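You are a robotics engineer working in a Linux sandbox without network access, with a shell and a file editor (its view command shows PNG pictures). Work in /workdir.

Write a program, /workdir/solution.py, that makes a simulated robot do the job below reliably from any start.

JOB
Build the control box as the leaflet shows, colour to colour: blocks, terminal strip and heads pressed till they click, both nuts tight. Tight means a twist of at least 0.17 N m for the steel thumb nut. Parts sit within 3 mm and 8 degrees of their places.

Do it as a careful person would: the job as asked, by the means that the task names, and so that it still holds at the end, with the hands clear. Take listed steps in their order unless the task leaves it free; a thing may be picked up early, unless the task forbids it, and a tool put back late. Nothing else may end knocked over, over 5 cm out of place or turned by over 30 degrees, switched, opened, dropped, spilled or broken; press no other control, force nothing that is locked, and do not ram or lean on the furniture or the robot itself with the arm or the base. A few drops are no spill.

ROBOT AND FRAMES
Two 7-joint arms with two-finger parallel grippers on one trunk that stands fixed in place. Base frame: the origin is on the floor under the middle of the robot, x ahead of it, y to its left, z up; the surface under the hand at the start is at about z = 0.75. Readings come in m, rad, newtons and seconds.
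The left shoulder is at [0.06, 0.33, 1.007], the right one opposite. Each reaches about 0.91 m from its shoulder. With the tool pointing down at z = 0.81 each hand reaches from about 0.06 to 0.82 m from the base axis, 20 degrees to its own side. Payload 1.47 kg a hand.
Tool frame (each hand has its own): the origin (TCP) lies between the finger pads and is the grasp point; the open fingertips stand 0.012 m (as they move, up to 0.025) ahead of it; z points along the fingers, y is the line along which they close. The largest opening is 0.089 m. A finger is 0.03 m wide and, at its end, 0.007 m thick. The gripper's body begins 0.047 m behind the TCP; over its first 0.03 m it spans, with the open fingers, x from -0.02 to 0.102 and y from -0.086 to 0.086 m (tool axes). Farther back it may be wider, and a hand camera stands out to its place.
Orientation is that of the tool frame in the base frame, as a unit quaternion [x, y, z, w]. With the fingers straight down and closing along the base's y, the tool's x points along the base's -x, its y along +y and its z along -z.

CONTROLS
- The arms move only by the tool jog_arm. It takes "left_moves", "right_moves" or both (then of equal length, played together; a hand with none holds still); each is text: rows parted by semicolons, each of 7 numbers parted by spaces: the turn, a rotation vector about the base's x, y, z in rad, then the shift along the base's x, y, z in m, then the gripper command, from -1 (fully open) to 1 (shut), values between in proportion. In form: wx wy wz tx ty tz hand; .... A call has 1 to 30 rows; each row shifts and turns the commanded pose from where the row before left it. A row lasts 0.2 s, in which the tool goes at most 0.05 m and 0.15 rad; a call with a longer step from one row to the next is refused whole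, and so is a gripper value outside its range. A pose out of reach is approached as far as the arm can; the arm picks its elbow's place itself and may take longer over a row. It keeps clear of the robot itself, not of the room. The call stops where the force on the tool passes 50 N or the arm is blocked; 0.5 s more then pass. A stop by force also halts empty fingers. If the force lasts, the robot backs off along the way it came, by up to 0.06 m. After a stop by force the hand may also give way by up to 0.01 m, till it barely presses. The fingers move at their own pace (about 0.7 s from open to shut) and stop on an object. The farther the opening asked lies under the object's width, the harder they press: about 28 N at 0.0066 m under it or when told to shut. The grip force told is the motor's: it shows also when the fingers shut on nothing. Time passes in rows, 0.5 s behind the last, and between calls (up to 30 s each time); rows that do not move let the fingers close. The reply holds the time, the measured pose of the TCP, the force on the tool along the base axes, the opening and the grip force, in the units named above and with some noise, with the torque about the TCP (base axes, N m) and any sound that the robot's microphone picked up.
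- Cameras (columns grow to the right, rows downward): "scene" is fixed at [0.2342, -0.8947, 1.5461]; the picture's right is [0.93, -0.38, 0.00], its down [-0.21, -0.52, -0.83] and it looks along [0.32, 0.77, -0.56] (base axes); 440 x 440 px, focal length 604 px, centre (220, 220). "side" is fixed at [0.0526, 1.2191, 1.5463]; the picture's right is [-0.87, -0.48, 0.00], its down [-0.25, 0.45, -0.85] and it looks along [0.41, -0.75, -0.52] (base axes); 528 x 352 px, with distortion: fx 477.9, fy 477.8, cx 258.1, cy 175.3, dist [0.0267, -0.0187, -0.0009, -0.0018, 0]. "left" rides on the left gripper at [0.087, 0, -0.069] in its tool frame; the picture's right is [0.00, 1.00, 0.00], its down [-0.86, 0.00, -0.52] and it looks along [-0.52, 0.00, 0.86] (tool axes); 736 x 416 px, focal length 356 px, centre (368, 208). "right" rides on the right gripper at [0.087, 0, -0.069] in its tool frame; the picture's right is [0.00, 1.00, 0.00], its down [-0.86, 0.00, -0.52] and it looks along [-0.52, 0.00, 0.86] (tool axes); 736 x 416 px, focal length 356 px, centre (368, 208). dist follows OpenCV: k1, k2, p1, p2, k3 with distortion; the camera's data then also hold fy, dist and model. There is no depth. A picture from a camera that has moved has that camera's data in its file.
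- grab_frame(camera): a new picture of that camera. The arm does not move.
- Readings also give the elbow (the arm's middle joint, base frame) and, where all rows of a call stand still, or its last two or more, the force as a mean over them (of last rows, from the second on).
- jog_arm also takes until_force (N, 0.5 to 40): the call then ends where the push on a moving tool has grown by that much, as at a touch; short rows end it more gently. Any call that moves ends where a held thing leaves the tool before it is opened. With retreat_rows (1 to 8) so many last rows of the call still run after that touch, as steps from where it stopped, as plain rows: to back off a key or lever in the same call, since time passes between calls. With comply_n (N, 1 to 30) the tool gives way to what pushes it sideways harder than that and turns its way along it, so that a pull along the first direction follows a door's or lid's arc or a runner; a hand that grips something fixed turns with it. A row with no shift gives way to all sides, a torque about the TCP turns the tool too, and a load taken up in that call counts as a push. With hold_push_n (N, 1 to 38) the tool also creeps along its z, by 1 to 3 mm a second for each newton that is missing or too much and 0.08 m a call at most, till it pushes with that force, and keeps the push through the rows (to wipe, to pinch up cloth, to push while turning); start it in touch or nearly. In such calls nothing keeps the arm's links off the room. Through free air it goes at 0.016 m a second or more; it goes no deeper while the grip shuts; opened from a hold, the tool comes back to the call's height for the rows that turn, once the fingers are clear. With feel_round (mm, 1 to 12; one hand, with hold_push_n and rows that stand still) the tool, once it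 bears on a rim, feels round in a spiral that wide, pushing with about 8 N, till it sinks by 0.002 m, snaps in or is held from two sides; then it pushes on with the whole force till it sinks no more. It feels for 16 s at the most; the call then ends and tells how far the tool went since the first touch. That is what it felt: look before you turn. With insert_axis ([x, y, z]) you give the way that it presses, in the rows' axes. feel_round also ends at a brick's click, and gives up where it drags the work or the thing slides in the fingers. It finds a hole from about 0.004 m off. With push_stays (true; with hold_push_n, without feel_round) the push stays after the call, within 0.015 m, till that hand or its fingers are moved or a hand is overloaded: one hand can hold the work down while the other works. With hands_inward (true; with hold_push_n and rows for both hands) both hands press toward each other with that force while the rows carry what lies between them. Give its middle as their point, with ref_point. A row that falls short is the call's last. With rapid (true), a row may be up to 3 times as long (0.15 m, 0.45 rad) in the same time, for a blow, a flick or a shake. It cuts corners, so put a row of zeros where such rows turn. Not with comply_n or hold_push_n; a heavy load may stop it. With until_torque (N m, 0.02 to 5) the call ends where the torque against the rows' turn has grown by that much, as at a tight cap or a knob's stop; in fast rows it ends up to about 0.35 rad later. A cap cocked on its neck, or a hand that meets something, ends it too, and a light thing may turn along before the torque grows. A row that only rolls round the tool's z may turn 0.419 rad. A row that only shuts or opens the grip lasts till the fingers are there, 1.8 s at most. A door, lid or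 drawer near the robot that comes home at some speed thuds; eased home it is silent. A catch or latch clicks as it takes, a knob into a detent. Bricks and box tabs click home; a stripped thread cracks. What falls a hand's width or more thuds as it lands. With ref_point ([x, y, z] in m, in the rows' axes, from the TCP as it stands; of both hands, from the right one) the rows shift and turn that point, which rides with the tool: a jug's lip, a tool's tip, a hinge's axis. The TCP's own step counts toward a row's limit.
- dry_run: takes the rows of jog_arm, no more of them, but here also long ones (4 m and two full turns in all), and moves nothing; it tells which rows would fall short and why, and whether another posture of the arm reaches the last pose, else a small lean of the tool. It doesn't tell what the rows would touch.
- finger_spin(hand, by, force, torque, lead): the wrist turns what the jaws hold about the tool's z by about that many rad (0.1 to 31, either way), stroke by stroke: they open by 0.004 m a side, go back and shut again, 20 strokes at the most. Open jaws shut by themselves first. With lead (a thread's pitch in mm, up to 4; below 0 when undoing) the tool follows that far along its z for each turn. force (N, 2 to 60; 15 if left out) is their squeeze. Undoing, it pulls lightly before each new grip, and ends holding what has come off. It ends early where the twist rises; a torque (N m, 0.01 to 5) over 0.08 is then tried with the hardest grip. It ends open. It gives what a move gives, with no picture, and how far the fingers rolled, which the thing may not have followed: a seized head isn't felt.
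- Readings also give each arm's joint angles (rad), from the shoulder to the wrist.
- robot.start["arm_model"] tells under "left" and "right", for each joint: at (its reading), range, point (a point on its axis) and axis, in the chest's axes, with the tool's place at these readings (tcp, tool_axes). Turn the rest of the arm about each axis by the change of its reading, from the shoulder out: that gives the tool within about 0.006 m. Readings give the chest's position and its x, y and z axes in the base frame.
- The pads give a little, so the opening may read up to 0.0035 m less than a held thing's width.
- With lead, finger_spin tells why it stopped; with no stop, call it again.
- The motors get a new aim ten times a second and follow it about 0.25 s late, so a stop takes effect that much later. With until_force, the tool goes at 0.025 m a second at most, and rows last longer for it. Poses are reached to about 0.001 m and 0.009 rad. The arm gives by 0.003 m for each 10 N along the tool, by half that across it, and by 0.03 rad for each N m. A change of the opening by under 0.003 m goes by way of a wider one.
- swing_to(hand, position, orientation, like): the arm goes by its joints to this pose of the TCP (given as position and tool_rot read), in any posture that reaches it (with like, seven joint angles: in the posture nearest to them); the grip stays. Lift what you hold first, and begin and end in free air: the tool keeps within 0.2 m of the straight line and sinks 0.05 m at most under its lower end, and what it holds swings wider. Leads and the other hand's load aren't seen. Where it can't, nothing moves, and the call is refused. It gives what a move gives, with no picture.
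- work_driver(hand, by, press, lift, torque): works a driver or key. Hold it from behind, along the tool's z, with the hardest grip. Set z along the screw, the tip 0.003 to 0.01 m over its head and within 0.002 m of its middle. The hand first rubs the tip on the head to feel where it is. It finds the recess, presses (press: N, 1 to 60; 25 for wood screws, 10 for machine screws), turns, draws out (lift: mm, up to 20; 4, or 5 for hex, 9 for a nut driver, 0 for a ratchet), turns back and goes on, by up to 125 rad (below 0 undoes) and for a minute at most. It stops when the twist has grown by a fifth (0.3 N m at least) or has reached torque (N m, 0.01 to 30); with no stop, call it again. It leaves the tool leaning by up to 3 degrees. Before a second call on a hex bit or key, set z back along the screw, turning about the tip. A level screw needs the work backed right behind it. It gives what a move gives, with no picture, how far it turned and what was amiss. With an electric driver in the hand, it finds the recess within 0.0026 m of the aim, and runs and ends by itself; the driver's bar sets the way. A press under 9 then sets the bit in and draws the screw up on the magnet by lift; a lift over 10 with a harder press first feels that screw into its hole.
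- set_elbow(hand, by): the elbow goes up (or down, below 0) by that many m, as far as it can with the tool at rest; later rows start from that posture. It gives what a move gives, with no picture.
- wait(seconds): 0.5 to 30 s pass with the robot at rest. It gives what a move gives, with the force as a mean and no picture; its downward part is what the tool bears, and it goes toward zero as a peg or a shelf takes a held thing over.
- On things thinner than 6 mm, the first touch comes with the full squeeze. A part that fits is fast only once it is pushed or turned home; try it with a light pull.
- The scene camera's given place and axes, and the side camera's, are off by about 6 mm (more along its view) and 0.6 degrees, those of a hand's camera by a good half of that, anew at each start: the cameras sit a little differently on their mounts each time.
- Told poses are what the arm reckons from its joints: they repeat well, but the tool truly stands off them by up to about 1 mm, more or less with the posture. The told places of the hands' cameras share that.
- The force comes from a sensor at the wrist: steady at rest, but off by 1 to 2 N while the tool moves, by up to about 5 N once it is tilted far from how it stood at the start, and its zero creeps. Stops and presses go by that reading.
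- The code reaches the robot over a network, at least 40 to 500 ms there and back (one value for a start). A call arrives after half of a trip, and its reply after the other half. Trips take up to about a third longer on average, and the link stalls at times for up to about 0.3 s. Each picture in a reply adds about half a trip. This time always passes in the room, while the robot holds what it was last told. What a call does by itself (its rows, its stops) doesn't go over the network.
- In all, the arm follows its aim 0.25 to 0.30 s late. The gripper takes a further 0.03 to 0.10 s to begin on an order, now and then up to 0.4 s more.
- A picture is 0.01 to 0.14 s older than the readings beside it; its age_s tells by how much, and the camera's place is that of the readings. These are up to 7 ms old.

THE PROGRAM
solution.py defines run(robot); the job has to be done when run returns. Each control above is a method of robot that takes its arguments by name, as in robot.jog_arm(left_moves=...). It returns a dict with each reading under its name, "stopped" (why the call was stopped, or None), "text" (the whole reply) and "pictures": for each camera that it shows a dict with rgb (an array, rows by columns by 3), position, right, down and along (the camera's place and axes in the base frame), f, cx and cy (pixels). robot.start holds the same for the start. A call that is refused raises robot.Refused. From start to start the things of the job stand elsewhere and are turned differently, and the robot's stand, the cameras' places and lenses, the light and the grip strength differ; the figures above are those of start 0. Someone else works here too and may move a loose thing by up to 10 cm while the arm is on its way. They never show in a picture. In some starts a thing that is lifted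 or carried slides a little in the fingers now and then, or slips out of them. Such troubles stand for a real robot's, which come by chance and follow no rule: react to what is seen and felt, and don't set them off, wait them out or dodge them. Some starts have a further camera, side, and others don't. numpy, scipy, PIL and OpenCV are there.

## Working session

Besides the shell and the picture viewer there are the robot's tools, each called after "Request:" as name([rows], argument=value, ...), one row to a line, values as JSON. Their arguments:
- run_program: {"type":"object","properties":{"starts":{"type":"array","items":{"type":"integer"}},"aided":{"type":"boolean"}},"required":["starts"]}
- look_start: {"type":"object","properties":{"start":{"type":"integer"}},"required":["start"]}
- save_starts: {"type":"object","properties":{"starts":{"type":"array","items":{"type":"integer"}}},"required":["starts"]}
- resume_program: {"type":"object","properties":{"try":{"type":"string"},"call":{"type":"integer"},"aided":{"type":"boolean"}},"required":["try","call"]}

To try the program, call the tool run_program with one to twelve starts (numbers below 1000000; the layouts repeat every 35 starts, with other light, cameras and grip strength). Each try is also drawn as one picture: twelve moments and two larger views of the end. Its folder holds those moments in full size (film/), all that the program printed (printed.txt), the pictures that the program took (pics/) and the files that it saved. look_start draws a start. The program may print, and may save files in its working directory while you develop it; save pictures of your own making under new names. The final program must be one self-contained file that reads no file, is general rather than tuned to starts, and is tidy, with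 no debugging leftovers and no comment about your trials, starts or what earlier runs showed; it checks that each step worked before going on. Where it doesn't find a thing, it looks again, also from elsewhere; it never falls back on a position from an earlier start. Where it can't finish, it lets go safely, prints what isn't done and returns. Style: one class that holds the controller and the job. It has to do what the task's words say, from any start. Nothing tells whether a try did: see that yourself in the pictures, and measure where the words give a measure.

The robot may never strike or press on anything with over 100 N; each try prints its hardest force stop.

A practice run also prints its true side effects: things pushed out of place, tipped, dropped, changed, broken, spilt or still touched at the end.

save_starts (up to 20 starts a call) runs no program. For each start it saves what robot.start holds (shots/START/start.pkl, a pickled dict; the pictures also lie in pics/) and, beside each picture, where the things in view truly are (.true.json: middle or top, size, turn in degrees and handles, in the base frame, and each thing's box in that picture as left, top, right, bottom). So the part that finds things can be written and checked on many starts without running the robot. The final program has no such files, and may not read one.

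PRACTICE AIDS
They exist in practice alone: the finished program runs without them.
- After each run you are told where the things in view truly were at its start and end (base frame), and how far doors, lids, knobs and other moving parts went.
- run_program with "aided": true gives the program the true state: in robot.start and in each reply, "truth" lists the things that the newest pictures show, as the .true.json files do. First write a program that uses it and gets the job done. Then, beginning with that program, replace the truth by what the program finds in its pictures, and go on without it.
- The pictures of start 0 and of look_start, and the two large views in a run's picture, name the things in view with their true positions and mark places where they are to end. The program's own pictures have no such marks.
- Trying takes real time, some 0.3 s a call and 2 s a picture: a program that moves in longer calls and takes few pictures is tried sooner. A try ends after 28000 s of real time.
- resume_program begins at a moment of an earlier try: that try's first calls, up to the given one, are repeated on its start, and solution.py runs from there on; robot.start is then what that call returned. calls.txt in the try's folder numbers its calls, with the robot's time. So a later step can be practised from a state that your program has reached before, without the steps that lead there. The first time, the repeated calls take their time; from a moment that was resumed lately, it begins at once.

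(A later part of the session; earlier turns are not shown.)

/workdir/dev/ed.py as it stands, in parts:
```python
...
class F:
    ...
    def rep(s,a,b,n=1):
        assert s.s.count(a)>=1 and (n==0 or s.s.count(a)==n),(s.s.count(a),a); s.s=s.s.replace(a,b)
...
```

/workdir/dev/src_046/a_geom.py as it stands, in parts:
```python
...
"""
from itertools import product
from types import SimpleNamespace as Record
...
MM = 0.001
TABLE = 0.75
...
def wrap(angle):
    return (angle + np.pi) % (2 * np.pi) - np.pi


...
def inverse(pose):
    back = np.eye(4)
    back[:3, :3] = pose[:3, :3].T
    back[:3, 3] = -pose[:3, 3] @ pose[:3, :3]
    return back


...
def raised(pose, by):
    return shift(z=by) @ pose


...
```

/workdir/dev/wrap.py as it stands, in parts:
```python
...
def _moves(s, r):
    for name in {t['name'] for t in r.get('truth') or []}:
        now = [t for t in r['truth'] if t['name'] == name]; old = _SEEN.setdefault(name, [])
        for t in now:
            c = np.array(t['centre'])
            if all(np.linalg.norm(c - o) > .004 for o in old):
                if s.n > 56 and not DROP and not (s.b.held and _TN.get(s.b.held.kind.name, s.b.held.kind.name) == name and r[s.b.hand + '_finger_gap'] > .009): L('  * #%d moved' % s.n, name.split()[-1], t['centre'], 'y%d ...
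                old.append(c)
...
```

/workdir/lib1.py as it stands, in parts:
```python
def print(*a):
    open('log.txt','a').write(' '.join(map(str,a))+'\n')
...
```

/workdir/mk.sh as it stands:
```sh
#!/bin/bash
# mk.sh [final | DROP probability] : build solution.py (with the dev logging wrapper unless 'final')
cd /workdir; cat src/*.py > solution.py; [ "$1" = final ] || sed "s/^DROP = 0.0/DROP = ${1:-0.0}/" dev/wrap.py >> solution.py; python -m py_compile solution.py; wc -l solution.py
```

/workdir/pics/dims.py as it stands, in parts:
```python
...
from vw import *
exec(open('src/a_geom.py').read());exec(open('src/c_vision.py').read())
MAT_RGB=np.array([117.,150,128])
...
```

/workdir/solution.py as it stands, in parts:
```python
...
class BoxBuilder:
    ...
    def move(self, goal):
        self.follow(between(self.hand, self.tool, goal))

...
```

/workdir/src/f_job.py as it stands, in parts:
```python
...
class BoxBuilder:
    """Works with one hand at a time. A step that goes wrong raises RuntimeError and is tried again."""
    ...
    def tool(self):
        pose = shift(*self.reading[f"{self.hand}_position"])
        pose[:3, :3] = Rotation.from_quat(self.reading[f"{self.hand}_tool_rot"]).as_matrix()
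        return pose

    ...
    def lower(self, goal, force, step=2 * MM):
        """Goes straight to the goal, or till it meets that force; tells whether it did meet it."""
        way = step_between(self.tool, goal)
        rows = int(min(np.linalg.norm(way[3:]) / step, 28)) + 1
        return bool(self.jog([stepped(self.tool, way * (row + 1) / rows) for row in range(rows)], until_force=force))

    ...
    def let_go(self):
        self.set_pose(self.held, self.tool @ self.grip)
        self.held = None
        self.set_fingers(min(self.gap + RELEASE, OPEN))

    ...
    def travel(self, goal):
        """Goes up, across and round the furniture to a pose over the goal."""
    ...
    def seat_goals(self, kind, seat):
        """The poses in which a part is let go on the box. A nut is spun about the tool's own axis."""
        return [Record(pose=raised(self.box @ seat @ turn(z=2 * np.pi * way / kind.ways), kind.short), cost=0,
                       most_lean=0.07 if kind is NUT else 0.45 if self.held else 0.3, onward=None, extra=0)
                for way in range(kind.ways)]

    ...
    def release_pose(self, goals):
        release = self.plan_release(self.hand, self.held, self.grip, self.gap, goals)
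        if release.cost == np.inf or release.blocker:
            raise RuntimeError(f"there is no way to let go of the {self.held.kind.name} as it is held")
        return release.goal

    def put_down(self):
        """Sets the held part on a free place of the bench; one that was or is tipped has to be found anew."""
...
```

```bash
cd /workdir && sed -n 420,854p src/f_job.py
```

```text
        for other in self.standing(thing):
            if cost < np.inf and apart(other.pose, tool) < other.kind.high[0] + 0.13 + 0.2 * lean_of(tool):
                room = clearances(hand, tool, gap, carry(other.pose, other.kind.cloud)).min() + slack
                cost += (1.5 if other.seat is None or thing.seat is None else 0.6) * np.clip(1 - room / 0.01, 0, 1) ** 2
                if other.seat is not None and room < (-2 * MM if self.held else 0):
                    cost = np.inf
                elif other.seat is None and room < 1.5 * MM:
                    cost, blocker = cost + 5 + 40 * other.kind.high[0], other
        return cost, blocker

    def is_clear(self, tool, gap, thing):
        cost, blocker = self.hindrance(self.hand, tool, gap, thing, 1.5 * MM)
        return cost < np.inf and not blocker

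    def plan_release(self, hand, thing, grip, width, goals):
        """The best of the goals at which a hand can let go of a part that it holds in this way."""
        options = []
        for goal in goals:
            tool = goal.pose @ inverse(grip)
            if lean_of(tool) <= goal.most_lean and abs(tool[2, 1]) < 0.2:
                fall = np.clip(TABLE + 0.0045 - underside(tool, width + RELEASE)[1:].min(), 0, 0.012)
                options.append((goal.cost + 1.5 * effort(hand, tool) + 400 * fall, raised(tool, fall), goal))
        best = Record(cost=np.inf)
        for least, tool, goal in sorted(options, key=lambda option: option[0]):
            if least >= best.cost:
                break
            cost, blocker = self.hindrance(hand, tool, width + RELEASE, thing)
            if least + cost < best.cost:
                cost += self.cost_onward(thing, goal)
            if least + cost < best.cost:
                best = Record(cost=least + cost, blocker=blocker, goal=tool @ grip)
        return best

    def cost_onward(self, thing, goal):
        """How much harder than usual it is to take a part on from a goal; only so many goals are thought through."""
        quarters = quarters_of(goal.pose)
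        if goal.onward is not None and self.forethought > 0:
            self.forethought -= 1
            pose, thing.pose = thing.pose, goal.pose
            cost = min(self.plan(thing, goal.onward).cost, DEAD_END)
            goal.extra = max(cost + 1 - QUARTER * quarters, 0) if quarters or cost == DEAD_END else 0
            thing.pose, goal.onward = pose, None
        return goal.extra if goal.onward is None else QUARTER * (quarters > 0)

    def plan(self, thing, goals, awkward=False):
        """The hand and the grasp that bring a part most easily to one of the goals."""
        options = [(grasp.cost + effort(hand, grasp.tool) + self.reluctance(hand)
                    + 2 * sum(resembles(grasp.tool, miss) for miss in self.misses), hand, grasp)
                   for grasp in grasps_of(thing, awkward) for hand in HANDS]
        best, releases, floor = Record(cost=np.inf, blocker=None), {}, min(map(cost_of, goals), default=np.inf)
        for least, hand, grasp in sorted(options, key=lambda option: option[0]):
            for margin, extra in ((0.014, 0), (0.006, 0.5), (0.003, 1.5))[:2 + awkward]:
                key, opening = (hand, *grasp.grip.round(3).ravel()), min(grasp.span + margin, OPEN)
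                if least + extra + (releases[key].cost if key in releases else floor) >= best.cost:
                    break
                cost, blocker = self.hindrance(hand, grasp.tool, opening, thing)
                cost += least + extra
                if cost + floor < best.cost and key not in releases:
                    releases[key] = self.plan_release(hand, thing, grasp.grip, grasp.width, goals)
                if key in releases and cost + releases[key].cost < best.cost:
                    best = Record(cost=cost + releases[key].cost, blocker=blocker or releases[key].blocker,
                                  thing=thing, hand=hand, hold=inverse(thing.pose) @ grasp.tool,
                                  width=grasp.width, opening=opening)
        return best

    def plan_stopover(self, thing):
        goals = self.stopover_goals(thing)
        plan = self.plan(thing, goals)
        return self.plan(thing, goals, awkward=True) if plan.cost == np.inf else plan

    def seat_goals(self, kind, seat):
        """The poses in which a part is let go on the box. A nut is spun about the tool's own axis."""
        return [Record(pose=raised(self.box @ seat @ turn(z=2 * np.pi * way / kind.ways), kind.short), cost=0,
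                       most_lean=0.07 if kind is NUT else 0.45 if self.held else 0.3, onward=None, extra=0)
                for way in range(kind.ways)]

    def hands_for(self, kind, seat):
        """The hands that can put a part on its seat with the tool upright."""
        part = Record(kind=kind, pose=np.eye(4), seat=seat)
        grasp = [grasp for grasp in grasps_of(part) if lean_of(grasp.tool) < 0.01][-1]
        goals = self.seat_goals(kind, seat)
        if kind is NUT and any(clearances(HANDS[0], goal.pose @ grasp.tool, 0.04, self.furniture).min() < 0.008
                               for goal in goals):
            return []
        return [hand for hand in HANDS if reach_left(hand, raised(goals[0].pose @ grasp.tool, 0.06)) > 0.004
                and self.plan_release(hand, part, grasp.grip, grasp.width, goals).cost < np.inf]

    def free_room(self, thing):
        """For each cell, how far it is from the edge of the mat and from all but this part."""
        others = [distance_from(other.kind, other.pose) for other in self.standing(thing)]
        if thing is not self.anchor:
            others.append(distance_from(GLAND, self.box @ shift(0.14)))
        return np.min(others + [ndimage.distance_transform_edt(self.mat) * CELL - 0.01], axis=0)

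    def bench_goals(self, thing, ways, costs, onward=None):
        """The best free places on the bench, one for each zone, for a part turned in any of these ways."""
        points, radius = spine(thing.kind, ways[0])
        room = self.free_room(thing)
        offsets = (points.mean(0) - points) / CELL
        spare = np.min([ndimage.shift(room, offset, order=0) for offset in offsets], axis=0) - radius
        costs = costs + np.where(spare > 0.006, 3 * np.clip(1 - spare / 0.05, 0, 1) ** 2, np.inf)
        goals, zones = [], np.unique(ZONES[costs < np.inf])
        for cell in ndimage.minimum_position(costs, ZONES, zones) if len(zones) else []:
            for way in ways:
                spot = CELLS[cell][:2] - spine(thing.kind, way)[0].mean(0)
                pose = shift(*spot, TABLE - bottom_of(thing.kind, way)) @ way
                goals.append(Record(pose=pose, cost=costs[cell], most_lean=1.15, onward=onward, extra=0))
        return goals

    def stopover_goals(self, thing):
        """Places on the bench that bring a part on: within reach of the other hand, or nearer to upright."""
        if thing is self.anchor:
            return self.base_goals()
        seat = next(seat for kind, seat in self.open_steps() if kind is thing.kind)
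        here, there = (np.linalg.norm(CELLS[..., :2] - pose[:2, 3], axis=2) for pose in (thing.pose, self.box @ seat))
        reach = np.any([within_reach(hand) for hand in self.hands_for(thing.kind, seat) or HANDS], axis=0)
        yaws = [turn(z=heading(self.box) + way * np.pi / 6) for way in range(12)]
        goals, onward, self.forethought = [], self.seat_goals(thing.kind, seat), 30
        for quarters in range(quarters_of(thing.pose) + 1):
            costs = np.where(reach, 1.5 * here + there + QUARTER * quarters, np.inf)
            if thing is not self.held and quarters == quarters_of(thing.pose) and self.lies_flat(thing):
                costs[here < 0.04] = np.inf
            ways = [yaw @ rest for yaw in yaws for rest in RESTS if quarters_of(rest) == quarters]
            groups = [[way] for way in ways] if thing.kind is COVER else [ways]
            onward = [goal for group in groups for goal in self.bench_goals(thing, group, costs, onward)]
            goals += onward
        if thing is self.held or not self.lies_flat(thing):
            ways = [yaw @ shift(*-thing.pose[:3, 3]) @ thing.pose for yaw in yaws]
            goals += self.bench_goals(thing, ways[:1 if thing.kind is COVER else None], 1.5 * here + 25)
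        return goals

    def base_goals(self):
        """Places for the base where every seat is in reach, best of both hands."""
        far = ndimage.distance_transform_edt(self.mat | (np.cumsum(self.mat, axis=0) <= 20)) * CELL
        goals, away = [], np.linalg.norm(CELLS[..., :2] - self.box[:2, 3], axis=2)
        for yaw in np.arange(36) * np.pi / 18:
            costs = 2 * away + 0.3 * abs(wrap(yaw - heading(self.box)))
            for offset in np.outer((-0.1, 0, 0.14), (np.cos(yaw), np.sin(yaw))):
                costs = costs + np.choose(sum(within_reach(hand, offset) * 1 for hand in HANDS), (np.inf, 0.6, 0))
                costs[ndimage.shift(far, -offset / CELL, order=0) < 0.12] = np.inf
            goals += self.bench_goals(self.anchor, [turn(z=yaw)], costs)
        return goals

    # ------------------------------------------------------------ handling

    def close_on(self, plan):
        """Goes down round a part and shuts the fingers; tells whether they stopped at its width."""
        thing, tool = plan.thing, plan.thing.pose @ plan.hold
        over_it = carry(thing.pose, thing.kind.hull)[:, 2].max() + 0.003 - underside(tool, plan.opening)[0]
        for height in (over_it, 0):
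            if self.lower(raised(tool, height), 5, 4 * MM) and self.tool[2, 3] > tool[2, 3] + 1.5 * MM:
                return False
        self.set_fingers(0)
        return abs(self.gap - plan.width) < (0.0045 if self.lies_flat(thing) else 0.008)

    def pick(self, plan):
        """Takes a part as planned; tells whether it did, or found the bench changed."""
        thing, tool = plan.thing, plan.thing.pose @ plan.hold
        self.use(plan.hand)
        self.move(self.overhead(self.tool))
        self.openings[self.hand] = plan.opening
        looks_past = tool[2, 0] < -0.3
        self.travel(tool_at(thing.pose[:3, 3], heading(tool) + np.pi) if looks_past else tool)
        in_place = self.check_surroundings(self.look(), thing)
        if not in_place or not self.is_clear(thing.pose @ plan.hold, plan.opening, thing):
            return False
        if looks_past:
            self.travel(thing.pose @ plan.hold)
        if not self.close_on(plan):
            self.set_fingers(plan.opening)
            self.misses.append(tool)
            thing.lost = True
            raise RuntimeError(f"the fingers did not get hold of the {thing.kind.name}")
        self.held, self.grip = thing, squared(thing.kind, inverse(self.tool) @ thing.pose)
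        self.clicked = False
        return True

    def release_pose(self, goals):
        release = self.plan_release(self.hand, self.held, self.grip, self.gap, goals)
        if release.cost == np.inf or release.blocker:
            raise RuntimeError(f"there is no way to let go of the {self.held.kind.name} as it is held")
        return release.goal

    def put_down(self):
        """Sets the held part on a free place of the bench; one that was or is tipped has to be found anew."""
        thing = self.held
        tipped = tilt(thing.pose) > 0.1
        for _ in range(3):
            thing.pose = self.tool @ self.grip
            goal = self.release_pose(self.stopover_goals(thing))
            self.travel(goal @ inverse(self.grip))
            view = self.look()
            measured = self.measure_grip(view)
            self.check_surroundings(view, None)
            taken = any(overlapping(Record(kind=thing.kind, pose=goal), other, 1.0) for other in self.standing())
            if not taken and self.is_clear(goal @ inverse(self.grip), self.gap + RELEASE, thing):
                break
        self.travel(goal @ inverse(self.grip))
        if not self.lower(raised(goal @ inverse(self.grip), 0.006), 4, 4 * MM):
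            self.lower(raised(goal @ inverse(self.grip), -0.006), 2.5, MM)
        self.let_go()
        self.set_pose(thing, raised(thing.pose, TABLE - bottom_of(thing.kind, thing.pose)))
        thing.lost = tipped or not measured or tilt(thing.pose) > 0.07

    def make_way(self, plan):
        """Carries out a plan that ends on the bench, or first moves what is in its way."""
        for _ in range(3):
            if plan.cost < np.inf and plan.blocker:
                plan = self.plan_stopover(plan.blocker)
        if plan.cost == np.inf or plan.blocker:
            raise RuntimeError("no hand can get at the part")
        if self.pick(plan):
            self.put_down()

    def insert(self, seat):
        """Brings the held part over its seat and lowers it in, trying again if it lands on a rim."""
        def aim(height):
            return raised(self.box @ place @ inverse(self.grip), height)

        def feasible():
            upright = lean_of(aim(0)) < self.seat_goals(kind, seat)[0].most_lean
            return upright and reach_left(self.hand, aim(entry + 0.012)) > 2 * MM

        def goes_in(force):
            self.lower(raised(self.tool, aim(-2 * MM)[2, 3] - self.tool[2, 3]), force)
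            falls_home = entry > 0.018
            return self.tool[2, 3] < aim(9 * MM if falls_home else min(2.5 * MM, entry / 2))[2, 3]

        kind, settled = self.held.kind, False
        entry = kind.entry - kind.short
        for nudge in NUDGES:
            for _ in range(0 if settled else 4):
                place = inverse(self.box) @ self.release_pose(self.seat_goals(kind, seat))
                self.travel(self.vantage(aim(0), seat))
                if self.check_surroundings(self.look_at_load(), self.anchor) and feasible():
                    break
            if not settled:
                self.travel(aim(entry))
            self.move(aim(entry + 0.012))
            view = lenient(self.look_at_load())
            fit = fit_pose(view, self.anchor.kind, self.anchor.pose, self.bodies(view, self.anchor), KNOWN, (5, 3, 2))
            settled = feasible() and (fit.support > 0.45 or fit.seen < 40)
            if settled:
                self.set_pose(self.anchor, fit.pose)
                self.close_in(shift(*self.tool[:2, :2] @ nudge) @ aim(entry))
                if goes_in(3):
                    return
                self.wiggle()
                if goes_in(8):
                    return
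                self.move(raised(self.tool, aim(entry + 0.006)[2, 3] - self.tool[2, 3]))
        raise RuntimeError(f"the {kind.name} does not go into its place")

    def press_home(self):
        """Presses the held part ever harder till it clicks; tells whether it did."""
        for force in (14, 19, 24, 30):
            if not self.clicked:
                self.lower(raised(self.tool, -0.022), force, MM)
        return self.clicked

    def roll(self, by, **options):
        rows = int(abs(by) / 0.4) + 1
        return self.jog([self.tool @ turn(z=by * (row + 1) / rows) for row in range(rows)], **options)

    def turn_back(self, height, wound):
        """Opens the jaws just enough to clear both the nut and the necks, and sets them for the next stroke."""
        self.set_fingers(NUT_WIDTH + RELEASE)
        self.lower(raised(self.tool, height - self.tool[2, 3]), 4)
        self.roll(wound - self.wound)

    def run_down(self, depth):
        """Spins the nut between the fingers down its stud by that much, or till it resists."""
        left, goal = depth / NUT_LEAD, self.tool[2, 3] - depth
        while left > 0.1:
            by = np.clip(2.2 - self.wound, 0, min(left, 2.75))
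            if self.roll(by, until_torque=0.15):
                return
            left -= by
            self.turn_back(goal + left * NUT_LEAD, -1.4)
            self.set_fingers(NUT_WIDTH - 3 * MM)
            if not -2 * MM < self.gap - NUT_WIDTH < 3 * MM:
                raise RuntimeError("the fingers lost the nut")

    def spin(self, seat, torque):
        """Turns the nut on in a deep hold across the box; tells whether the twist rose to that torque."""
        across = self.wound + heading(self.tool) - heading(self.box) - SPIN / 2
        self.turn_back((self.box @ seat)[2, 3] + 3 * MM + tip_of(NUT_WIDTH), (across + 2) % np.pi - 2)
        self.reading = self.robot.finger_spin(hand=self.hand, by=SPIN, force=15, torque=torque)
        self.openings[self.hand] = NUT_WIDTH + 0.012
        if abs(self.gap - self.openings[self.hand]) > 0.008:
            raise RuntimeError("the fingers lost the nut")
        return "torque asked" in (self.reading["stopped"] or "")

    def tighten(self, seat, fresh):
        """Sets the held nut on its thread, spins it most of the way down, and then brings it to its torque."""
        self.lower(raised(self.tool, -3 * MM), 3, MM)
        nut, self.held = self.held, None
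        nut.pose, nut.lost = self.tool @ self.grip, True
        height = NUT.short if fresh else min(NUT.short, (nut.pose - self.box @ seat)[2, 3])
        self.run_down(height - 0.4 * MM)
        for _ in range(40):
            if self.spin(seat, 0.15) and any(self.spin(seat, torque) for torque in TWISTS):
                for _ in range(SPARE_STROKES):
                    self.spin(seat, TWISTS[0])
                return
        raise RuntimeError("the nut does not get tight")

    def fasten(self, seat, fresh=True):
        """Makes the held part fast on its seat and lets go. One that is not freshly set there may be fast already."""
        thing = self.held
        if thing.kind is NUT:
            return self.tighten(seat, fresh)
        silent = thing.kind.clicks and not self.press_home()
        self.let_go()
        if silent and fresh:
            thing.lost = True
            raise RuntimeError(f"the {thing.kind.name} did not click")

    def confirm(self, thing, seat):
        """Checks in a picture, from other places if need be, that a part sits in its place."""
        above = self.overhead(self.tool)
        for offset in ((0, 0), (0, 0.04), (-0.04, -0.04)):
            self.travel(shift(*above[:2, :2] @ offset) @ above)
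            view = lenient(self.look())
            if thing.kind is not COVER:
                self.locate(view, self.anchor)
            place = self.box @ seat
            fit = fit_pose(view, thing.kind, place, self.bodies(view, thing), SEATED)
            if (fit.support > 0.5 and apart(fit.pose, place) < (6 if thing.kind is COVER else 3) * MM
                    and abs(fit.pose - place)[2, 3] < 3 * MM
                    and tilt(fit.pose) < min(0.14, 3 * MM / thing.kind.high[0])):
                thing.pose, thing.seat, thing.lost = place, seat, False
                if thing.kind is COVER:
                    self.anchor = thing
                return
        thing.lost = True
        raise RuntimeError(f"the {thing.kind.name} does not sit in its place")

    def seats_entered(self, thing):
        """The seat in which a loose part stands, as it may after a fall; most often there is none."""
        def entered(offset):
            return (apart(offset, np.eye(4)) < 3.5 * MM and -0.01 < offset[2, 3] < highest and tilt(offset) < 0.15
                    and (thing.kind.ways == ROUND or np.cos(thing.kind.ways * heading(offset)) > 0.9))

        highest = thing.kind.entry - MM if thing.kind.clicks or thing.kind is NUT else 3 * MM
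        return [seat for kind, seat in self.open_steps()
                if kind is thing.kind and entered(inverse(self.box @ seat) @ thing.pose)]

    def finish_entered(self, thing, seat):
        if thing.kind.clicks or thing.kind is NUT:
            plan = self.plan(thing, self.seat_goals(thing.kind, seat))
            if plan.cost == np.inf or plan.blocker:
                return self.make_way(plan)
            if not self.pick(plan):
                return None
            self.fasten(seat, fresh=False)
        return self.confirm(thing, seat)

    def bring(self, parts, kind, seat):
        """Fits the handiest of these parts, or moves it or what is in its way a stage on."""
        goals = self.seat_goals(kind, seat)
        plans = [self.plan(thing, goals if thing.kind is kind and self.lies_flat(thing) else []) for thing in parts]
        plan = min(plans, key=cost_of)
        if plan.cost > 4:
            stopover = min(map(self.plan_stopover, parts), key=cost_of)
            if stopover.cost + 2.5 < plan.cost or plan.cost == np.inf:
                return self.make_way(stopover)
        if plan.blocker:
            return self.make_way(plan)
        if self.pick(plan):
            self.insert(seat)
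            self.fasten(seat)
            self.confirm(plan.thing, seat)

    def fit_part(self, kind, seat):
        """Makes one move toward getting a part of this kind on the seat; tells whether one is there."""
        for thing in self.things:
            if thing.lost:
                self.search(thing)
        loose = [thing for thing in self.things if thing.seat is None]
        own = [thing for thing in loose if thing.kind is kind]
        entered = [(thing, place) for thing in own for place in self.seats_entered(thing)]
        on_box = [thing for thing in loose if overlapping(thing, Record(kind=kind, pose=self.box @ seat), 1.0)
                  or overlapping(thing, self.anchor) and not self.lies_flat(thing)]
        if not own:
            raise LookupError(f"no {kind.name} was found")
        if entered:
            self.finish_entered(*entered[0])
        else:
            self.bring(on_box or own, kind, seat)
        return any(thing.seat is seat for thing in self.things)

    def place_base(self):
        """Moves the base only if some seat on it is out of reach; tells whether all are in reach."""
        if self.anchor.lost:
            self.search(self.anchor)
        if all(self.hands_for(kind, seat) for kind, seat in STEPS):
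            return True
        return self.make_way(self.plan(self.anchor, self.base_goals()))

    def persist(self, step, *arguments):
        """Repeats a step till it tells that it is done."""
        reason = "it took too many moves"
        for _ in range(20):
            try:
                if self.held:
                    self.put_down()
                if step(*arguments):
                    return
            except (RuntimeError, self.robot.Refused) as setback:
                reason = setback
                print(f"Trying again, as {reason}.")
        raise RuntimeError(reason)

    def build(self):
        """Follows the leaflet. Whatever stops it, the hand lets go and is taken clear."""
        try:
            self.take_stock()
            self.persist(self.place_base)
            while self.open_steps():
                self.persist(self.fit_part, *self.open_steps()[0])
            print("The control box is built.")
        except Exception as reason:
            print(f"Stopped, as {reason}. Not done: {', '.join(kind.name for kind, _ in self.open_steps())}.")
        try:
            if self.held:
                self.lower(raised(self.tool, TABLE - self.tool[2, 3]), 3)
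                self.let_go()
            self.park()
        except (RuntimeError, self.robot.Refused) as reason:
            print(f"The hand could not be taken clear: {reason}.")


def run(robot):
    BoxBuilder(robot).build()
```

```bash
cd /workdir && ls; ls -d */051* 2>/dev/null; d=$(ls -d */051_start314 | head -1); cat $d/printed.txt; tail -60 $d/log.txt | cut -c1-220
```

```text
__pycache__
dev
lib0.py
lib1.py
mk.sh
mont.py
pics
runs
shots
solution.py
src
start0
tr.py
vw.py
runs/051_start312
runs/051_start313
runs/051_start314
runs/051_start315
runs/051_start316
runs/051_start317
runs/051_start318
runs/051_start319
runs/051_start320
runs/051_start321
runs/051_start322
runs/051_start323
Stopped, as 'right_finger_gap'. Not done: start head, lamp lens.
      #620 jog_a r 5 t 1155.5 [0.8378, -0.1889, 0.7935] F [-2.3, 0.9, -0.8] gap 0.054 q 0.1 1.1 -0.0 0.9 0.5 0.7 2.1  
      #621 jog_a r  t 1157.4 [0.8377, -0.1889, 0.7936] F [-2.3, 0.8, -0.7] gap 0.0395 q 0.1 1.1 -0.0 0.9 0.5 0.7 2.1  
  put_down
      #622 jog_a r  t 1161.7 [0.7027, -0.155, 0.8824] F [-1.1, 1.3, -1.6] gap 0.0395 q -0.0 0.9 0.2 1.0 0.3 1.4 1.2  
    #624 look held ERR [-0.7 -0.4 -0.2] tilt 0
    ~ fit mushroom head sup 0.74 n 114 (0.7002 -0.1481 0.8388 y110.7 t0.8) d [-16.8  -7.2  -0.1  -0.5   1.3   0. ] ERR [ 1.  -0.4 -0.2] tilt 0
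  * grip  head [ 1.1 -0.   0.4] t0 ERR [ 0.6 -0.4  0.2] tilt 0
      #625 jog_a r  t 1166.8 [0.7022, -0.1564, 0.8822] F [-1.3, 1.5, -1.5] gap 0.0395 q -0.0 0.9 0.2 1.0 0.3 1.4 1.2  
      #626 jog_a r 4 t 1171.8 [0.7024, -0.1568, 0.7976] F [-1.4, 1.3, -1.4] gap 0.0395 q -0.0 1.0 0.2 1.1 0.3 1.2 1.2  
      #627 jog_a r 2.5 t 1174.1 [0.7021, -0.1567, 0.7935] F [-0.9, 1.6, -0.9] gap 0.0395 q -0.0 1.0 0.2 1.0 0.3 1.2 1.2 stopped in row 8 (right hand): TOUCH 
      #628 jog_a r  t 1175.4 [0.7021, -0.1567, 0.7935] F [-1.2, 1.5, -1.2] gap 0.0465 q -0.0 1.0 0.2 1.0 0.3 1.2 1.2  
== mushroom head x-52  #628 t 1175 cpu 64
  pick mushroom head right (0.6993 -0.1499 0.7501 y110.7 t0.3) cost 0.05 lean 0.00 open 54 w 40 -> 
      #629 jog_a r  t 1177.1 [0.7022, -0.1567, 0.8666] F [-1.1, 1.6, -1.0] gap 0.0465 q -0.0 0.9 0.2 1.0 0.3 1.4 1.2  
      #630 jog_a r  t 1183.5 [0.6996, -0.1496, 0.8691] F [-0.9, 1.0, -0.5] gap 0.0535 q -0.0 0.8 0.5 1.2 -0.4 1.2 -0.9  
    #632 look 
    ~ locate mushroom head sup 0.84 n 110 (0.6996 -0.1501 0.7501 y110.7 t0.0) d [ 0.2 -0.1  0.   0.2 -0.2  0.1] ERR [-0.7 -0.6  0.1] tilt 0
      #633 jog_a r 5 t 1189.0 [0.7004, -0.1501, 0.808] F [-0.6, 0.9, -0.2] gap 0.0535 q -0.0 0.9 0.5 1.2 -0.4 1.1 -0.8  
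      #634 jog_a r 5 t 1190.8 [0.6991, -0.15, 0.7893] F [-0.6, 1.0, -0.3] gap 0.0535 q -0.0 0.9 0.5 1.3 -0.4 1.0 -0.8  
      #635 jog_a r  t 1192.1 [0.699, -0.15, 0.7894] F [-0.6, 0.9, -0.1] gap 0.0393 q -0.0 0.9 0.5 1.3 -0.4 1.0 -0.8  
      #636 jog_a r  t 1195.6 [0.5853, -0.0179, 0.8892] F [-0.6, 0.9, -0.7] gap 0.0393 q 0.2 0.6 0.4 1.5 -0.3 1.1 0.1  
    #638 look held ERR [-0.5  0.1 -0.2] tilt 1
    ~ fit mushroom head sup 0.85 n 100 (0.5849 -0.0180 0.8498 y-144.5 t0.4) d [ 4.4  2.5  0.  -0.6 -0.3  0. ] ERR [ 0.2  0.1 -0.2] tilt 1
    ~ locate cover sup 0.88 n 206 (0.5361 -0.0346 0.7736 y-159.4 t0.1) d [ 1.1 -2.1  2.5 -0.8  1.3 -0.4] ERR [-0.3 -0.2 -0.4] tilt 0
      #639 jog_a r  t 1199.1 [0.5856, -0.0157, 0.889] F [-0.6, 1.0, -0.5] gap 0.0393 q 0.2 0.6 0.4 1.5 -0.3 1.1 0.1  
      #640 jog_a r  t 1200.2 [0.5847, -0.0167, 0.8745] F [-0.4, 1.1, -0.5] gap 0.0393 q 0.2 0.6 0.4 1.5 -0.3 1.1 0.1  
    #642 look held ERR [ 0.5 -0.4  0.3] tilt 0
    ~ fit mushroom head sup 0.83 n 84 (0.5844 -0.0169 0.8353 y-144.5 t0.2) d [3.5 0.2 0.  0.  0.1 0. ] ERR [ 0.5 -0.4  0.3] tilt 0
    ~ insert cover sup 0.94 n 176 (0.5361 -0.0346 0.7737 y-159.4 t0.2) d [ 0.1 -0.4 -0.  -0.1  0.   0.1] ERR [-0.2 -0.3 -0.3] tilt 0
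      #643 jog_a r  t 1203.0 [0.5851, -0.0152, 0.8714] F [-0.7, 0.7, -0.6] gap 0.0393 q 0.2 0.6 0.4 1.5 -0.3 1.1 0.1  
      #644 jog_a r  t 1204.2 [0.5845, -0.0166, 0.8681] F [-0.5, 0.6, -0.8] gap 0.0393 q 0.2 0.6 0.4 1.5 -0.3 1.0 0.1  
      #645 jog_a r  t 1205.3 [0.5851, -0.0153, 0.866] F [-0.4, 0.7, -0.7] gap 0.0393 q 0.2 0.6 0.4 1.5 -0.3 1.0 0.1  
      #646 jog_a r 3 t 1206.8 [0.5855, -0.0154, 0.8625] F [-0.8, 0.8, -0.8] gap 0.0393 q 0.2 0.6 0.4 1.5 -0.3 1.0 0.1 stopped in row 4 (right hand): TOUCH 
      #647 jog_a r 12 t 1210.1 [0.585, -0.0153, 0.859] F [-0.9, -0.1, -0.4] gap 0.0393 q 0.2 0.6 0.4 1.5 -0.3 1.0 0.1  
      #648 jog_a r 8 t 1211.7 [0.5851, -0.0157, 0.8555] F [-2.8, -1.2, 5.7] gap 0.0393 q 0.2 0.6 0.4 1.6 -0.3 1.0 0.1  
      #649 jog_a r 14 t 1217.0 [0.5885, -0.0136, 0.8441] F [-3.2, -1.9, 19.3] gap 0.0393 q 0.2 0.6 0.4 1.6 -0.3 1.0 0.1  {'heard': 'snap'}
      #650 jog_a r  t 1219.2 [0.5883, -0.0138, 0.8441] F [-0.6, 0.8, -0.4] gap 0.0455 q 0.2 0.6 0.4 1.6 -0.3 1.0 0.1  
      #651 jog_a r  t 1220.9 [0.5857, -0.0154, 0.8624] F [-0.7, 0.8, -0.4] gap 0.0455 q 0.2 0.6 0.4 1.5 -0.3 1.0 0.1  
    #653 look 
    ~ locate cover sup 0.87 n 221 (0.5361 -0.0348 0.7738 y-159.4 t0.1) d [ 0.9 -1.8  0.6  0.  -0.2 -0.2] ERR [-0.1 -0.1 -0.2] tilt 0
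    ~ confirm mushroom head sup 0.88 n 116 (0.5846 -0.0165 0.8155 y-159.4 t0.5) d [ 6.9  0.2  0.  -0.1  0.1  0.7] ERR [ 0.1 -0.6  0.5] tilt 0
== start head x0  #653 t 1222 cpu 65
  pick start head right (0.4749 -0.1465 0.7500 y-0.0 t0.0) cost 0.19 lean 0.00 open 45 w 31 -> 
      #654 jog_a r  t 1224.0 [0.5855, -0.0157, 0.8863] F [-0.4, 0.7, -0.2] gap 0.0455 q 0.2 0.6 0.4 1.5 -0.3 1.1 0.1  
      #655 jog_a r  t 1228.0 [0.4753, -0.1465, 0.8862] F [-0.7, 0.8, -0.2] gap 0.0455 q 0.2 0.0 0.2 2.2 -0.0 0.9 1.2  
    #657 look 
    ~ locate start head sup 0.71 n 94 (0.4747 -0.1478 0.7501 y-0.0 t0.0) d [-0.  -0.1  0.  -0.2 -1.3  0.1] 
    ~ locate cover sup 0.89 n 190 (0.5365 -0.0348 0.7736 y-159.2 t0.1) d [-0.4 -1.   2.3  0.4 -0.  -0.4] ERR [-0.2 -0.4 -0.4] tilt 0
      #658 jog_a r 5 t 1234.8 [0.4749, -0.1483, 0.8031] F [-0.5, 1.0, -0.4] gap 0.0455 q 0.2 0.2 0.2 2.3 -0.1 0.6 1.3  
      #659 jog_a r 5 t 1236.8 [0.4747, -0.1478, 0.782] F [-0.4, 0.7, -0.4] gap 0.0455 q 0.2 0.3 0.2 2.3 -0.1 0.6 1.3  
      #660 jog_a r  t 1238.3 [0.4749, -0.1476, 0.783] F [-0.6, 0.7, -0.1] gap 0.0315 q 0.2 0.3 0.2 2.3 -0.1 0.6 1.3  
      #661 jog_a r  t 1243.2 [0.5043, -0.0582, 0.8952] F [-0.8, 1.2, -0.7] gap 0.0315 q 0.2 0.3 0.4 2.0 -0.1 0.9 0.0  
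!! SETBACK #663 in insert KeyError('right_finger_gap')
      #664 jog_a r 3 t 1246.8 [0.5039, -0.0576, 0.8668] F [-0.4, 1.3, -0.3] gap 0.0315 q 0.2 0.3 0.4 2.0 -0.1 0.9 0.0 stopped in row 8 (right hand): TOUCH 
  * #665 moved head [0.446, -0.23, 0.766] y-40 t92
      #665 jog_a r  t 1248.2 [0.5039, -0.0576, 0.8668] F [-0.6, 1.3, -0.5] gap 0.0387 q 0.2 0.3 0.4 2.0 -0.1 0.9 0.0  
  * #666 moved head [0.486, -0.326, 0.765] y-103 t89
      #666 jog_a r  t 1253.7 [0.3393, -0.6817, 1.0769] F [-0.5, 1.1, -0.5] gap 0.0387 q -0.5 -0.1 -0.4 1.8 -0.0 1.4 0.0  
      #667 swing r  t 1255.0 [0.34, -0.6826, 1.0771] F [-0.6, 1.2, -0.6] gap 0.0387 q -0.7 -0.1 -0.1 1.8 -0.0 1.4 0.0  
END t 1255.0 cpu 66.488105103
```

```bash
cd /workdir && head -20 src/a_geom.py && cat dev/ed.py && cat > /tmp/e.py <<'EOF'
exec(open('dev/ed.py').read())
with F('dev/wrap.py') as f:
    f.rep("and r[s.b.hand + '_finger_gap'] > .009", "and r.get(s.b.hand + '_finger_gap', 1) > .009")
with F('src/f_job.py') as f:
    f.rep('''    def make_way(self, plan):''', '''    def unload(self):
        """Sets the held part on a free place of the bench, or else lowers it till something bears it."""
        with suppress(RuntimeError, self.robot.Refused):
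            self.put_down()
        if self.held:
            height = np.inf
            while self.tool[2, 3] < height - 4 * MM:
                height = self.tool[2, 3]
                self.lower(raised(self.tool, -0.05), 6)
            self.let_go()

    def make_way(self, plan):''')
    f.rep('''                self.lower(raised(self.tool, TABLE - self.tool[2, 3]), 3)
                self.let_go()
''', '''                self.unload()
''')
with F('src/a_geom.py') as f:
    f.rep("from itertools import", "from contextlib import suppress\nfrom itertools import")
EOF
python /tmp/e.py && head -24 src/a_geom.py && ./mk.sh && cat >> solution.py <<'EOF'
def _insert2(s, seat):
    s.travel(s.release_pose(s.seat_goals(s.held.kind, seat)) @ inverse(s.grip))
    if 'side' in s.robot.start['pictures']:
        def bad(): raise RuntimeError('no put_down')
        s.put_down = bad
        _s = _state
        globals()['_state'] = lambda b: {k: v for k, v in _s(b).items() if not callable(v)}
        print('straight down')
    raise LookupError('test stop')
BoxBuilder.insert = _insert2
EOF
for s in 300 301 302 303 304 305; do ls runs/049_start$s/pics | grep -c 000_side; done
```

```text
"""Builds the push-button control box of the leaflet with two arms and their hand cameras.

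Every part is a small mesh. Parts are found by colour, and their poses are measured by
fitting the meshes' edges to the hand cameras' pictures: on the table, in the fingers and
on the box. Poses are 4 x 4 matrices in metres; the meshes are written down in millimetres.
"""
from itertools import product
from types import SimpleNamespace as Record

import cv2
import numpy as np
from scipy import ndimage
from scipy.spatial import ConvexHull
from scipy.spatial.transform import Rotation

MM = 0.001
TABLE = 0.75
MAT_TOP = TABLE + 3 * MM
HANDS = ("left", "right")
UP = np.array([0.0, 0.0, 1.0])
import re
class F:
    def __init__(s,n): s.p='/workdir/'+n; s.s=open(s.p).read()
    def __enter__(s): return s
    def __exit__(s,t,*a):
        if t is None: open(s.p,'w').write(s.s)
    def rep(s,a,b,n=1):
        assert s.s.count(a)>=1 and (n==0 or s.s.count(a)==n),(s.s.count(a),a); s.s=s.s.replace(a,b)
    def span(s,name):
        m=re.search(r'^( {0,4})def %s\('%name,s.s,re.M); assert m,name
        e=re.compile(r'\n+(?= {0,%d}\S)|\n*\Z'%len(m[1])).search(s.s,m.end()); return m.start(),e.start(),e.end()
    def fn(s,name,new):
        a,b,c=s.span(name); s.s=s.s[:a]+(new.strip('\n')+s.s[b:] if new else s.s[c:])
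    def before(s,name,new):
        a,b,c=s.span(name); s.s=s.s[:a]+new.strip('\n')+('\n\n' if s.s[a]==' ' else '\n\n\n')+s.s[a:]
"""Builds the push-button control box of the leaflet with two arms and their hand cameras.

Every part is a small mesh. Parts are found by colour, and their poses are measured by
fitting the meshes' edges to the hand cameras' pictures: on the table, in the fingers and
on the box. Poses are 4 x 4 matrices in metres; the meshes are written down in millimetres.
"""
from contextlib import suppress
from itertools import product
from types import SimpleNamespace as Record

import cv2
import numpy as np
from scipy import ndimage
from scipy.spatial import ConvexHull
from scipy.spatial.transform import Rotation

MM = 0.001
TABLE = 0.75
MAT_TOP = TABLE + 3 * MM
HANDS = ("left", "right")
UP = np.array([0.0, 0.0, 1.0])


# ---------------------------------------------------------------- poses
1960 solution.py
2
2
2
2
2
2
```

```bash
cd /workdir && ./mk.sh && cat >> solution.py <<'EOF'
_N = [0]
def _insert2(s, seat):
    _N[0] += 1
    if _N[0] == 1:
        s.travel(s.release_pose(s.seat_goals(s.held.kind, seat)) @ inverse(s.grip))
        s.unload()
        raise RuntimeError('test: unloaded on a free place')
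    s.move(raised(s.tool, 0.12))
    def bad(s): raise RuntimeError('no put_down')
    BoxBuilder.put_down = bad
    raise LookupError('test stop')
BoxBuilder.insert = _insert2
EOF
```

```text
1960 solution.py
```

Request:
run_program(starts=[314], aided=true)

```text
start 314: the program ran to its end; ended at 189 s after 100 calls; force stops 0; side effects: none; picture: runs/053_start314/film.png
truly, at the start (base frame, m): control box base middle [0.609, -0.017, 0.781], turned -162.0 degrees; cable gland middle [0.615, 0.161, 0.758], turned -170.0 degrees; control box cover middle [0.616, 0.374, 0.775], turned 34.0 degrees; button collar middle [0.384, -0.265, 0.755], turned -48.0 degrees; plunger middle [0.479, -0.24, 0.77], turned -30.0 degrees; button collar middle [0.715, -0.199, 0.755], turned -77.0 degrees; plunger middle [0.48, 0.082, 0.77], turned -24.0 degrees; button collar middle [0.625, -0.296, 0.755], turned 142.0 degrees; pilot lamp middle [0.386, -0.149, 0.77], turned -158.0 degrees; contact block middle [0.404, 0.01, 0.768], turned -157.0 degrees; contact block middle [0.424, 0.176, 0.768], turned 138.0 degrees; contact block middle [0.516, 0.196, 0.768], turned 48.0 degrees; terminal strip middle [0.455, 0.329, 0.766], turned -155.0 degrees; steel thumb nut middle [0.566, -0.211, 0.757], turned -32.0 degrees; steel thumb nut middle [0.509, -0.305, 0.757], turned 100.0 degrees; stop mushroom middle [0.843, -0.185, 0.767], turned 20.0 degrees
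truly, at the end (base frame, m): control box base middle [0.536, -0.035, 0.781], turned -160.0 degrees; cable gland middle [0.615, 0.161, 0.758], turned -170.0 degrees; control box cover middle [0.616, 0.374, 0.775], turned 34.0 degrees; button collar middle [0.384, -0.265, 0.755], turned -48.0 degrees; plunger middle [0.479, -0.24, 0.77], turned -30.0 degrees; button collar middle [0.715, -0.199, 0.755], turned -77.0 degrees; plunger middle [0.48, 0.082, 0.77], turned -24.0 degrees; button collar middle [0.625, -0.296, 0.755], turned 142.0 degrees; pilot lamp middle [0.386, -0.149, 0.77], turned -158.0 degrees; contact block middle [0.626, -0.109, 0.768], turned -160.0 degrees; contact block middle [0.424, 0.176, 0.768], turned 138.0 degrees; contact block middle [0.516, 0.196, 0.768], turned 48.0 degrees; terminal strip middle [0.455, 0.329, 0.766], turned -155.0 degrees; steel thumb nut middle [0.566, -0.211, 0.757], turned -32.0 degrees; steel thumb nut middle [0.509, -0.305, 0.757], turned 100.0 degrees; stop mushroom middle [0.843, -0.185, 0.767], turned 20.0 degrees
Trying again, as test: unloaded on a free place.
Stopped, as test stop. Not done: red block, green block, blue block, cable gland, terminal strip, cover, thumb nut, thumb nut, collar, collar, collar, plunger, plunger, pilot lamp, mushroom head, start head, lamp lens.
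```

```bash
cd /workdir && tail -42 runs/053_start314/log.txt | cut -c1-200
```

```text
      #70 jog_a r  t 119.2 [0.5358, -0.0349, 0.7776] F [-0.2, 0.2, 0.3] gap 0.0648 q 0.1 0.6 0.6 1.8 -0.5 0.8 0.5  
== red block x-52  #70 t 119 cpu 18
  pick red block right (0.4053 0.0100 0.7500 y21.9 t0.0) cost 0.62 lean 0.00 open 42 w 28 -> 
      #71 jog_a r  t 121.6 [0.5356, -0.0347, 0.8485] F [-0.2, 0.1, 0.2] gap 0.0648 q 0.0 0.5 0.6 1.8 -0.4 0.9 0.4  
      #72 jog_a r  t 124.7 [0.4053, 0.0097, 0.8477] F [-0.1, 0.2, 0.0] gap 0.0415 q 0.1 0.3 0.7 2.1 -0.3 0.8 0.6  
    #74 look 
    ~ locate red block sup 0.81 n 148 (0.4043 0.0098 0.7496 y22.3 t0.0) d [-0.  -0.3  7.5 -1.  -0.2 -0.4] ERR [-0.2  0.3 -0.5] tilt 0
    ~ locate base sup 0.80 n 362 (0.5359 -0.0353 0.7498 y-159.8 t0.1) d [ 0.4 -1.4 -2.4  0.5 -0.3 -0.2] ERR [0.3 0.3 0.3] tilt 0
      #75 jog_a r 5 t 128.9 [0.4042, 0.0092, 0.8117] F [-0.6, 0.2, 0.1] gap 0.0415 q 0.1 0.4 0.7 2.2 -0.3 0.7 0.6  
      #76 jog_a r 5 t 130.6 [0.4039, 0.0102, 0.7935] F [-0.3, 0.3, 0.0] gap 0.0415 q 0.1 0.4 0.6 2.2 -0.4 0.7 0.7  
      #77 jog_a r  t 131.9 [0.4039, 0.0101, 0.7935] F [-0.4, 0.4, 0.0] gap 0.028 q 0.1 0.4 0.6 2.2 -0.4 0.7 0.7  
      #78 jog_a r  t 135.1 [0.585, -0.0178, 0.8716] F [-0.4, 0.4, -0.2] gap 0.028 q 0.1 0.6 0.6 1.5 -0.4 1.1 0.4  
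  put_down
      #79 jog_a r  t 137.8 [0.6245, -0.1103, 0.8716] F [-0.7, 0.5, -0.1] gap 0.028 q -0.1 0.6 0.6 1.6 -0.4 1.1 0.2  
    #81 look held ERR [ 0.3 -0.  -0.5] tilt 0
    ~ fit red block sup 0.82 n 97 (0.6245 -0.1103 0.8276 y20.3 t0.9) d [  5.3 -10.    2.6  -0.4  -0.1   0. ] ERR [ 0.8  0.  -0.4] tilt 0
    ~ locate base sup 0.83 n 214 (0.5357 -0.0349 0.7498 y-159.6 t0.0) d [ 0.1 -0.5  4.6 -0.2  0.4 -0.2] ERR [ 0.3 -0.2  0.3] tilt 0
      #82 jog_a r  t 141.7 [0.6254, -0.1098, 0.8718] F [-0.3, 0.4, -0.2] gap 0.028 q -0.1 0.6 0.6 1.5 -0.4 1.1 0.2  
      #83 jog_a r 4 t 146.0 [0.6254, -0.1095, 0.8001] F [-0.4, 0.4, -0.2] gap 0.028 q -0.0 0.7 0.5 1.6 -0.4 0.9 0.3  
      #84 jog_a r 2.5 t 148.9 [0.6257, -0.1091, 0.7935] F [-0.1, 0.3, 0.2] gap 0.028 q -0.0 0.7 0.5 1.6 -0.4 0.9 0.3 stopped in row 11 (right hand): TOUCH 
      #85 jog_a r  t 150.2 [0.6257, -0.1091, 0.7935] F [-0.2, 0.3, 0.0] gap 0.0352 q -0.0 0.7 0.5 1.6 -0.4 0.9 0.3  
!! SETBACK #85 in fit_part RuntimeError('test: unloaded on a free place')
== red block x-52  #85 t 150 cpu 19
  pick red block right (0.6252 -0.1093 0.7500 y20.1 t0.1) cost 0.62 lean 0.00 open 42 w 28 -> 
      #86 jog_a r  t 151.6 [0.6253, -0.1102, 0.8524] F [-0.5, 0.1, -0.1] gap 0.0352 q -0.0 0.6 0.5 1.6 -0.4 1.0 0.2  
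      #87 jog_a r  t 153.7 [0.6253, -0.1089, 0.8517] F [-0.2, 0.3, -0.1] gap 0.042 q -0.0 0.6 0.5 1.6 -0.4 1.0 0.2  
    #89 look 
    ~ locate red block sup 0.80 n 149 (0.6254 -0.1092 0.7495 y20.0 t0.0) d [ 0.1 -0.3 -1.   0.2  0.1 -0.5] ERR [ 0.6  0.  -0.5] tilt 0
    ~ locate base sup 0.79 n 181 (0.5355 -0.0350 0.7497 y-159.6 t0.0) d [ 0.  -0.5 -0.5 -0.3 -0.  -0.3] ERR [ 0.5 -0.2  0.2] tilt 0
      #90 jog_a r 5 t 158.4 [0.6249, -0.1087, 0.8119] F [-0.5, 0.3, -0.1] gap 0.042 q -0.0 0.7 0.5 1.6 -0.4 0.9 0.3  
      #91 jog_a r 5 t 160.1 [0.6257, -0.1096, 0.7936] F [-0.4, 0.1, -0.1] gap 0.042 q -0.0 0.7 0.5 1.6 -0.4 0.9 0.3  
      #92 jog_a r  t 161.4 [0.6257, -0.1096, 0.7937] F [-0.3, 0.2, 0.1] gap 0.028 q -0.0 0.7 0.5 1.6 -0.4 0.9 0.3  
      #93 jog_a r  t 163.1 [0.6259, -0.1094, 0.9133] F [0.0, 0.0, -0.2] gap 0.028 q -0.0 0.6 0.5 1.5 -0.3 1.2 0.2  
!! SETBACK #93 in fit_part LookupError('test stop')
      #94 jog_a r 6 t 169.1 [0.6259, -0.1095, 0.8633] F [-0.3, 0.4, -0.2] gap 0.028 q -0.1 0.6 0.5 1.6 -0.4 1.1 0.2  
      #95 jog_a r 6 t 175.0 [0.6256, -0.1094, 0.814] F [-0.3, 0.2, -0.3] gap 0.028 q -0.0 0.7 0.5 1.6 -0.4 1.0 0.3  
      #96 jog_a r 6 t 178.6 [0.6264, -0.1086, 0.7936] F [-0.2, 0.4, 0.3] gap 0.028 q -0.0 0.7 0.5 1.6 -0.4 0.9 0.3 stopped in row 15 (right hand): TOUCH 
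      #97 jog_a r 6 t 180.0 [0.6262, -0.1087, 0.7936] F [-0.1, 0.4, 0.3] gap 0.028 q -0.0 0.7 0.5 1.6 -0.4 0.9 0.3 stopped in row 4 (right hand): TOUCH 
      #98 jog_a r  t 181.6 [0.6262, -0.1087, 0.7936] F [-0.1, 0.2, -0.3] gap 0.0352 q -0.0 0.7 0.5 1.6 -0.4 0.9 0.3  
      #99 jog_a r  t 187.7 [0.3401, -0.6831, 1.0771] F [-0.3, 0.2, -0.2] gap 0.0352 q -0.9 -0.1 -0.0 1.8 0.0 1.4 0.0  
      #100 swing r  t 188.7 [0.3403, -0.6828, 1.0771] F [-0.2, 0.2, -0.3] gap 0.0352 q -0.9 -0.1 -0.0 1.8 0.0 1.4 0.0  
END t 188.7 cpu 19.845149176
```

```bash
cd /workdir && ./mk.sh final && cp solution.py dev/solution_054.py && awk 'length>120' solution.py | wc -l && grep -n -i -E "truth|open\(|pickle|start [0-9]|trial|debug" solution.py; python -m pyflakes solution.py 2>&1 | head
```

```text
1822 solution.py
0
python3.13: No module named pyflakes
```

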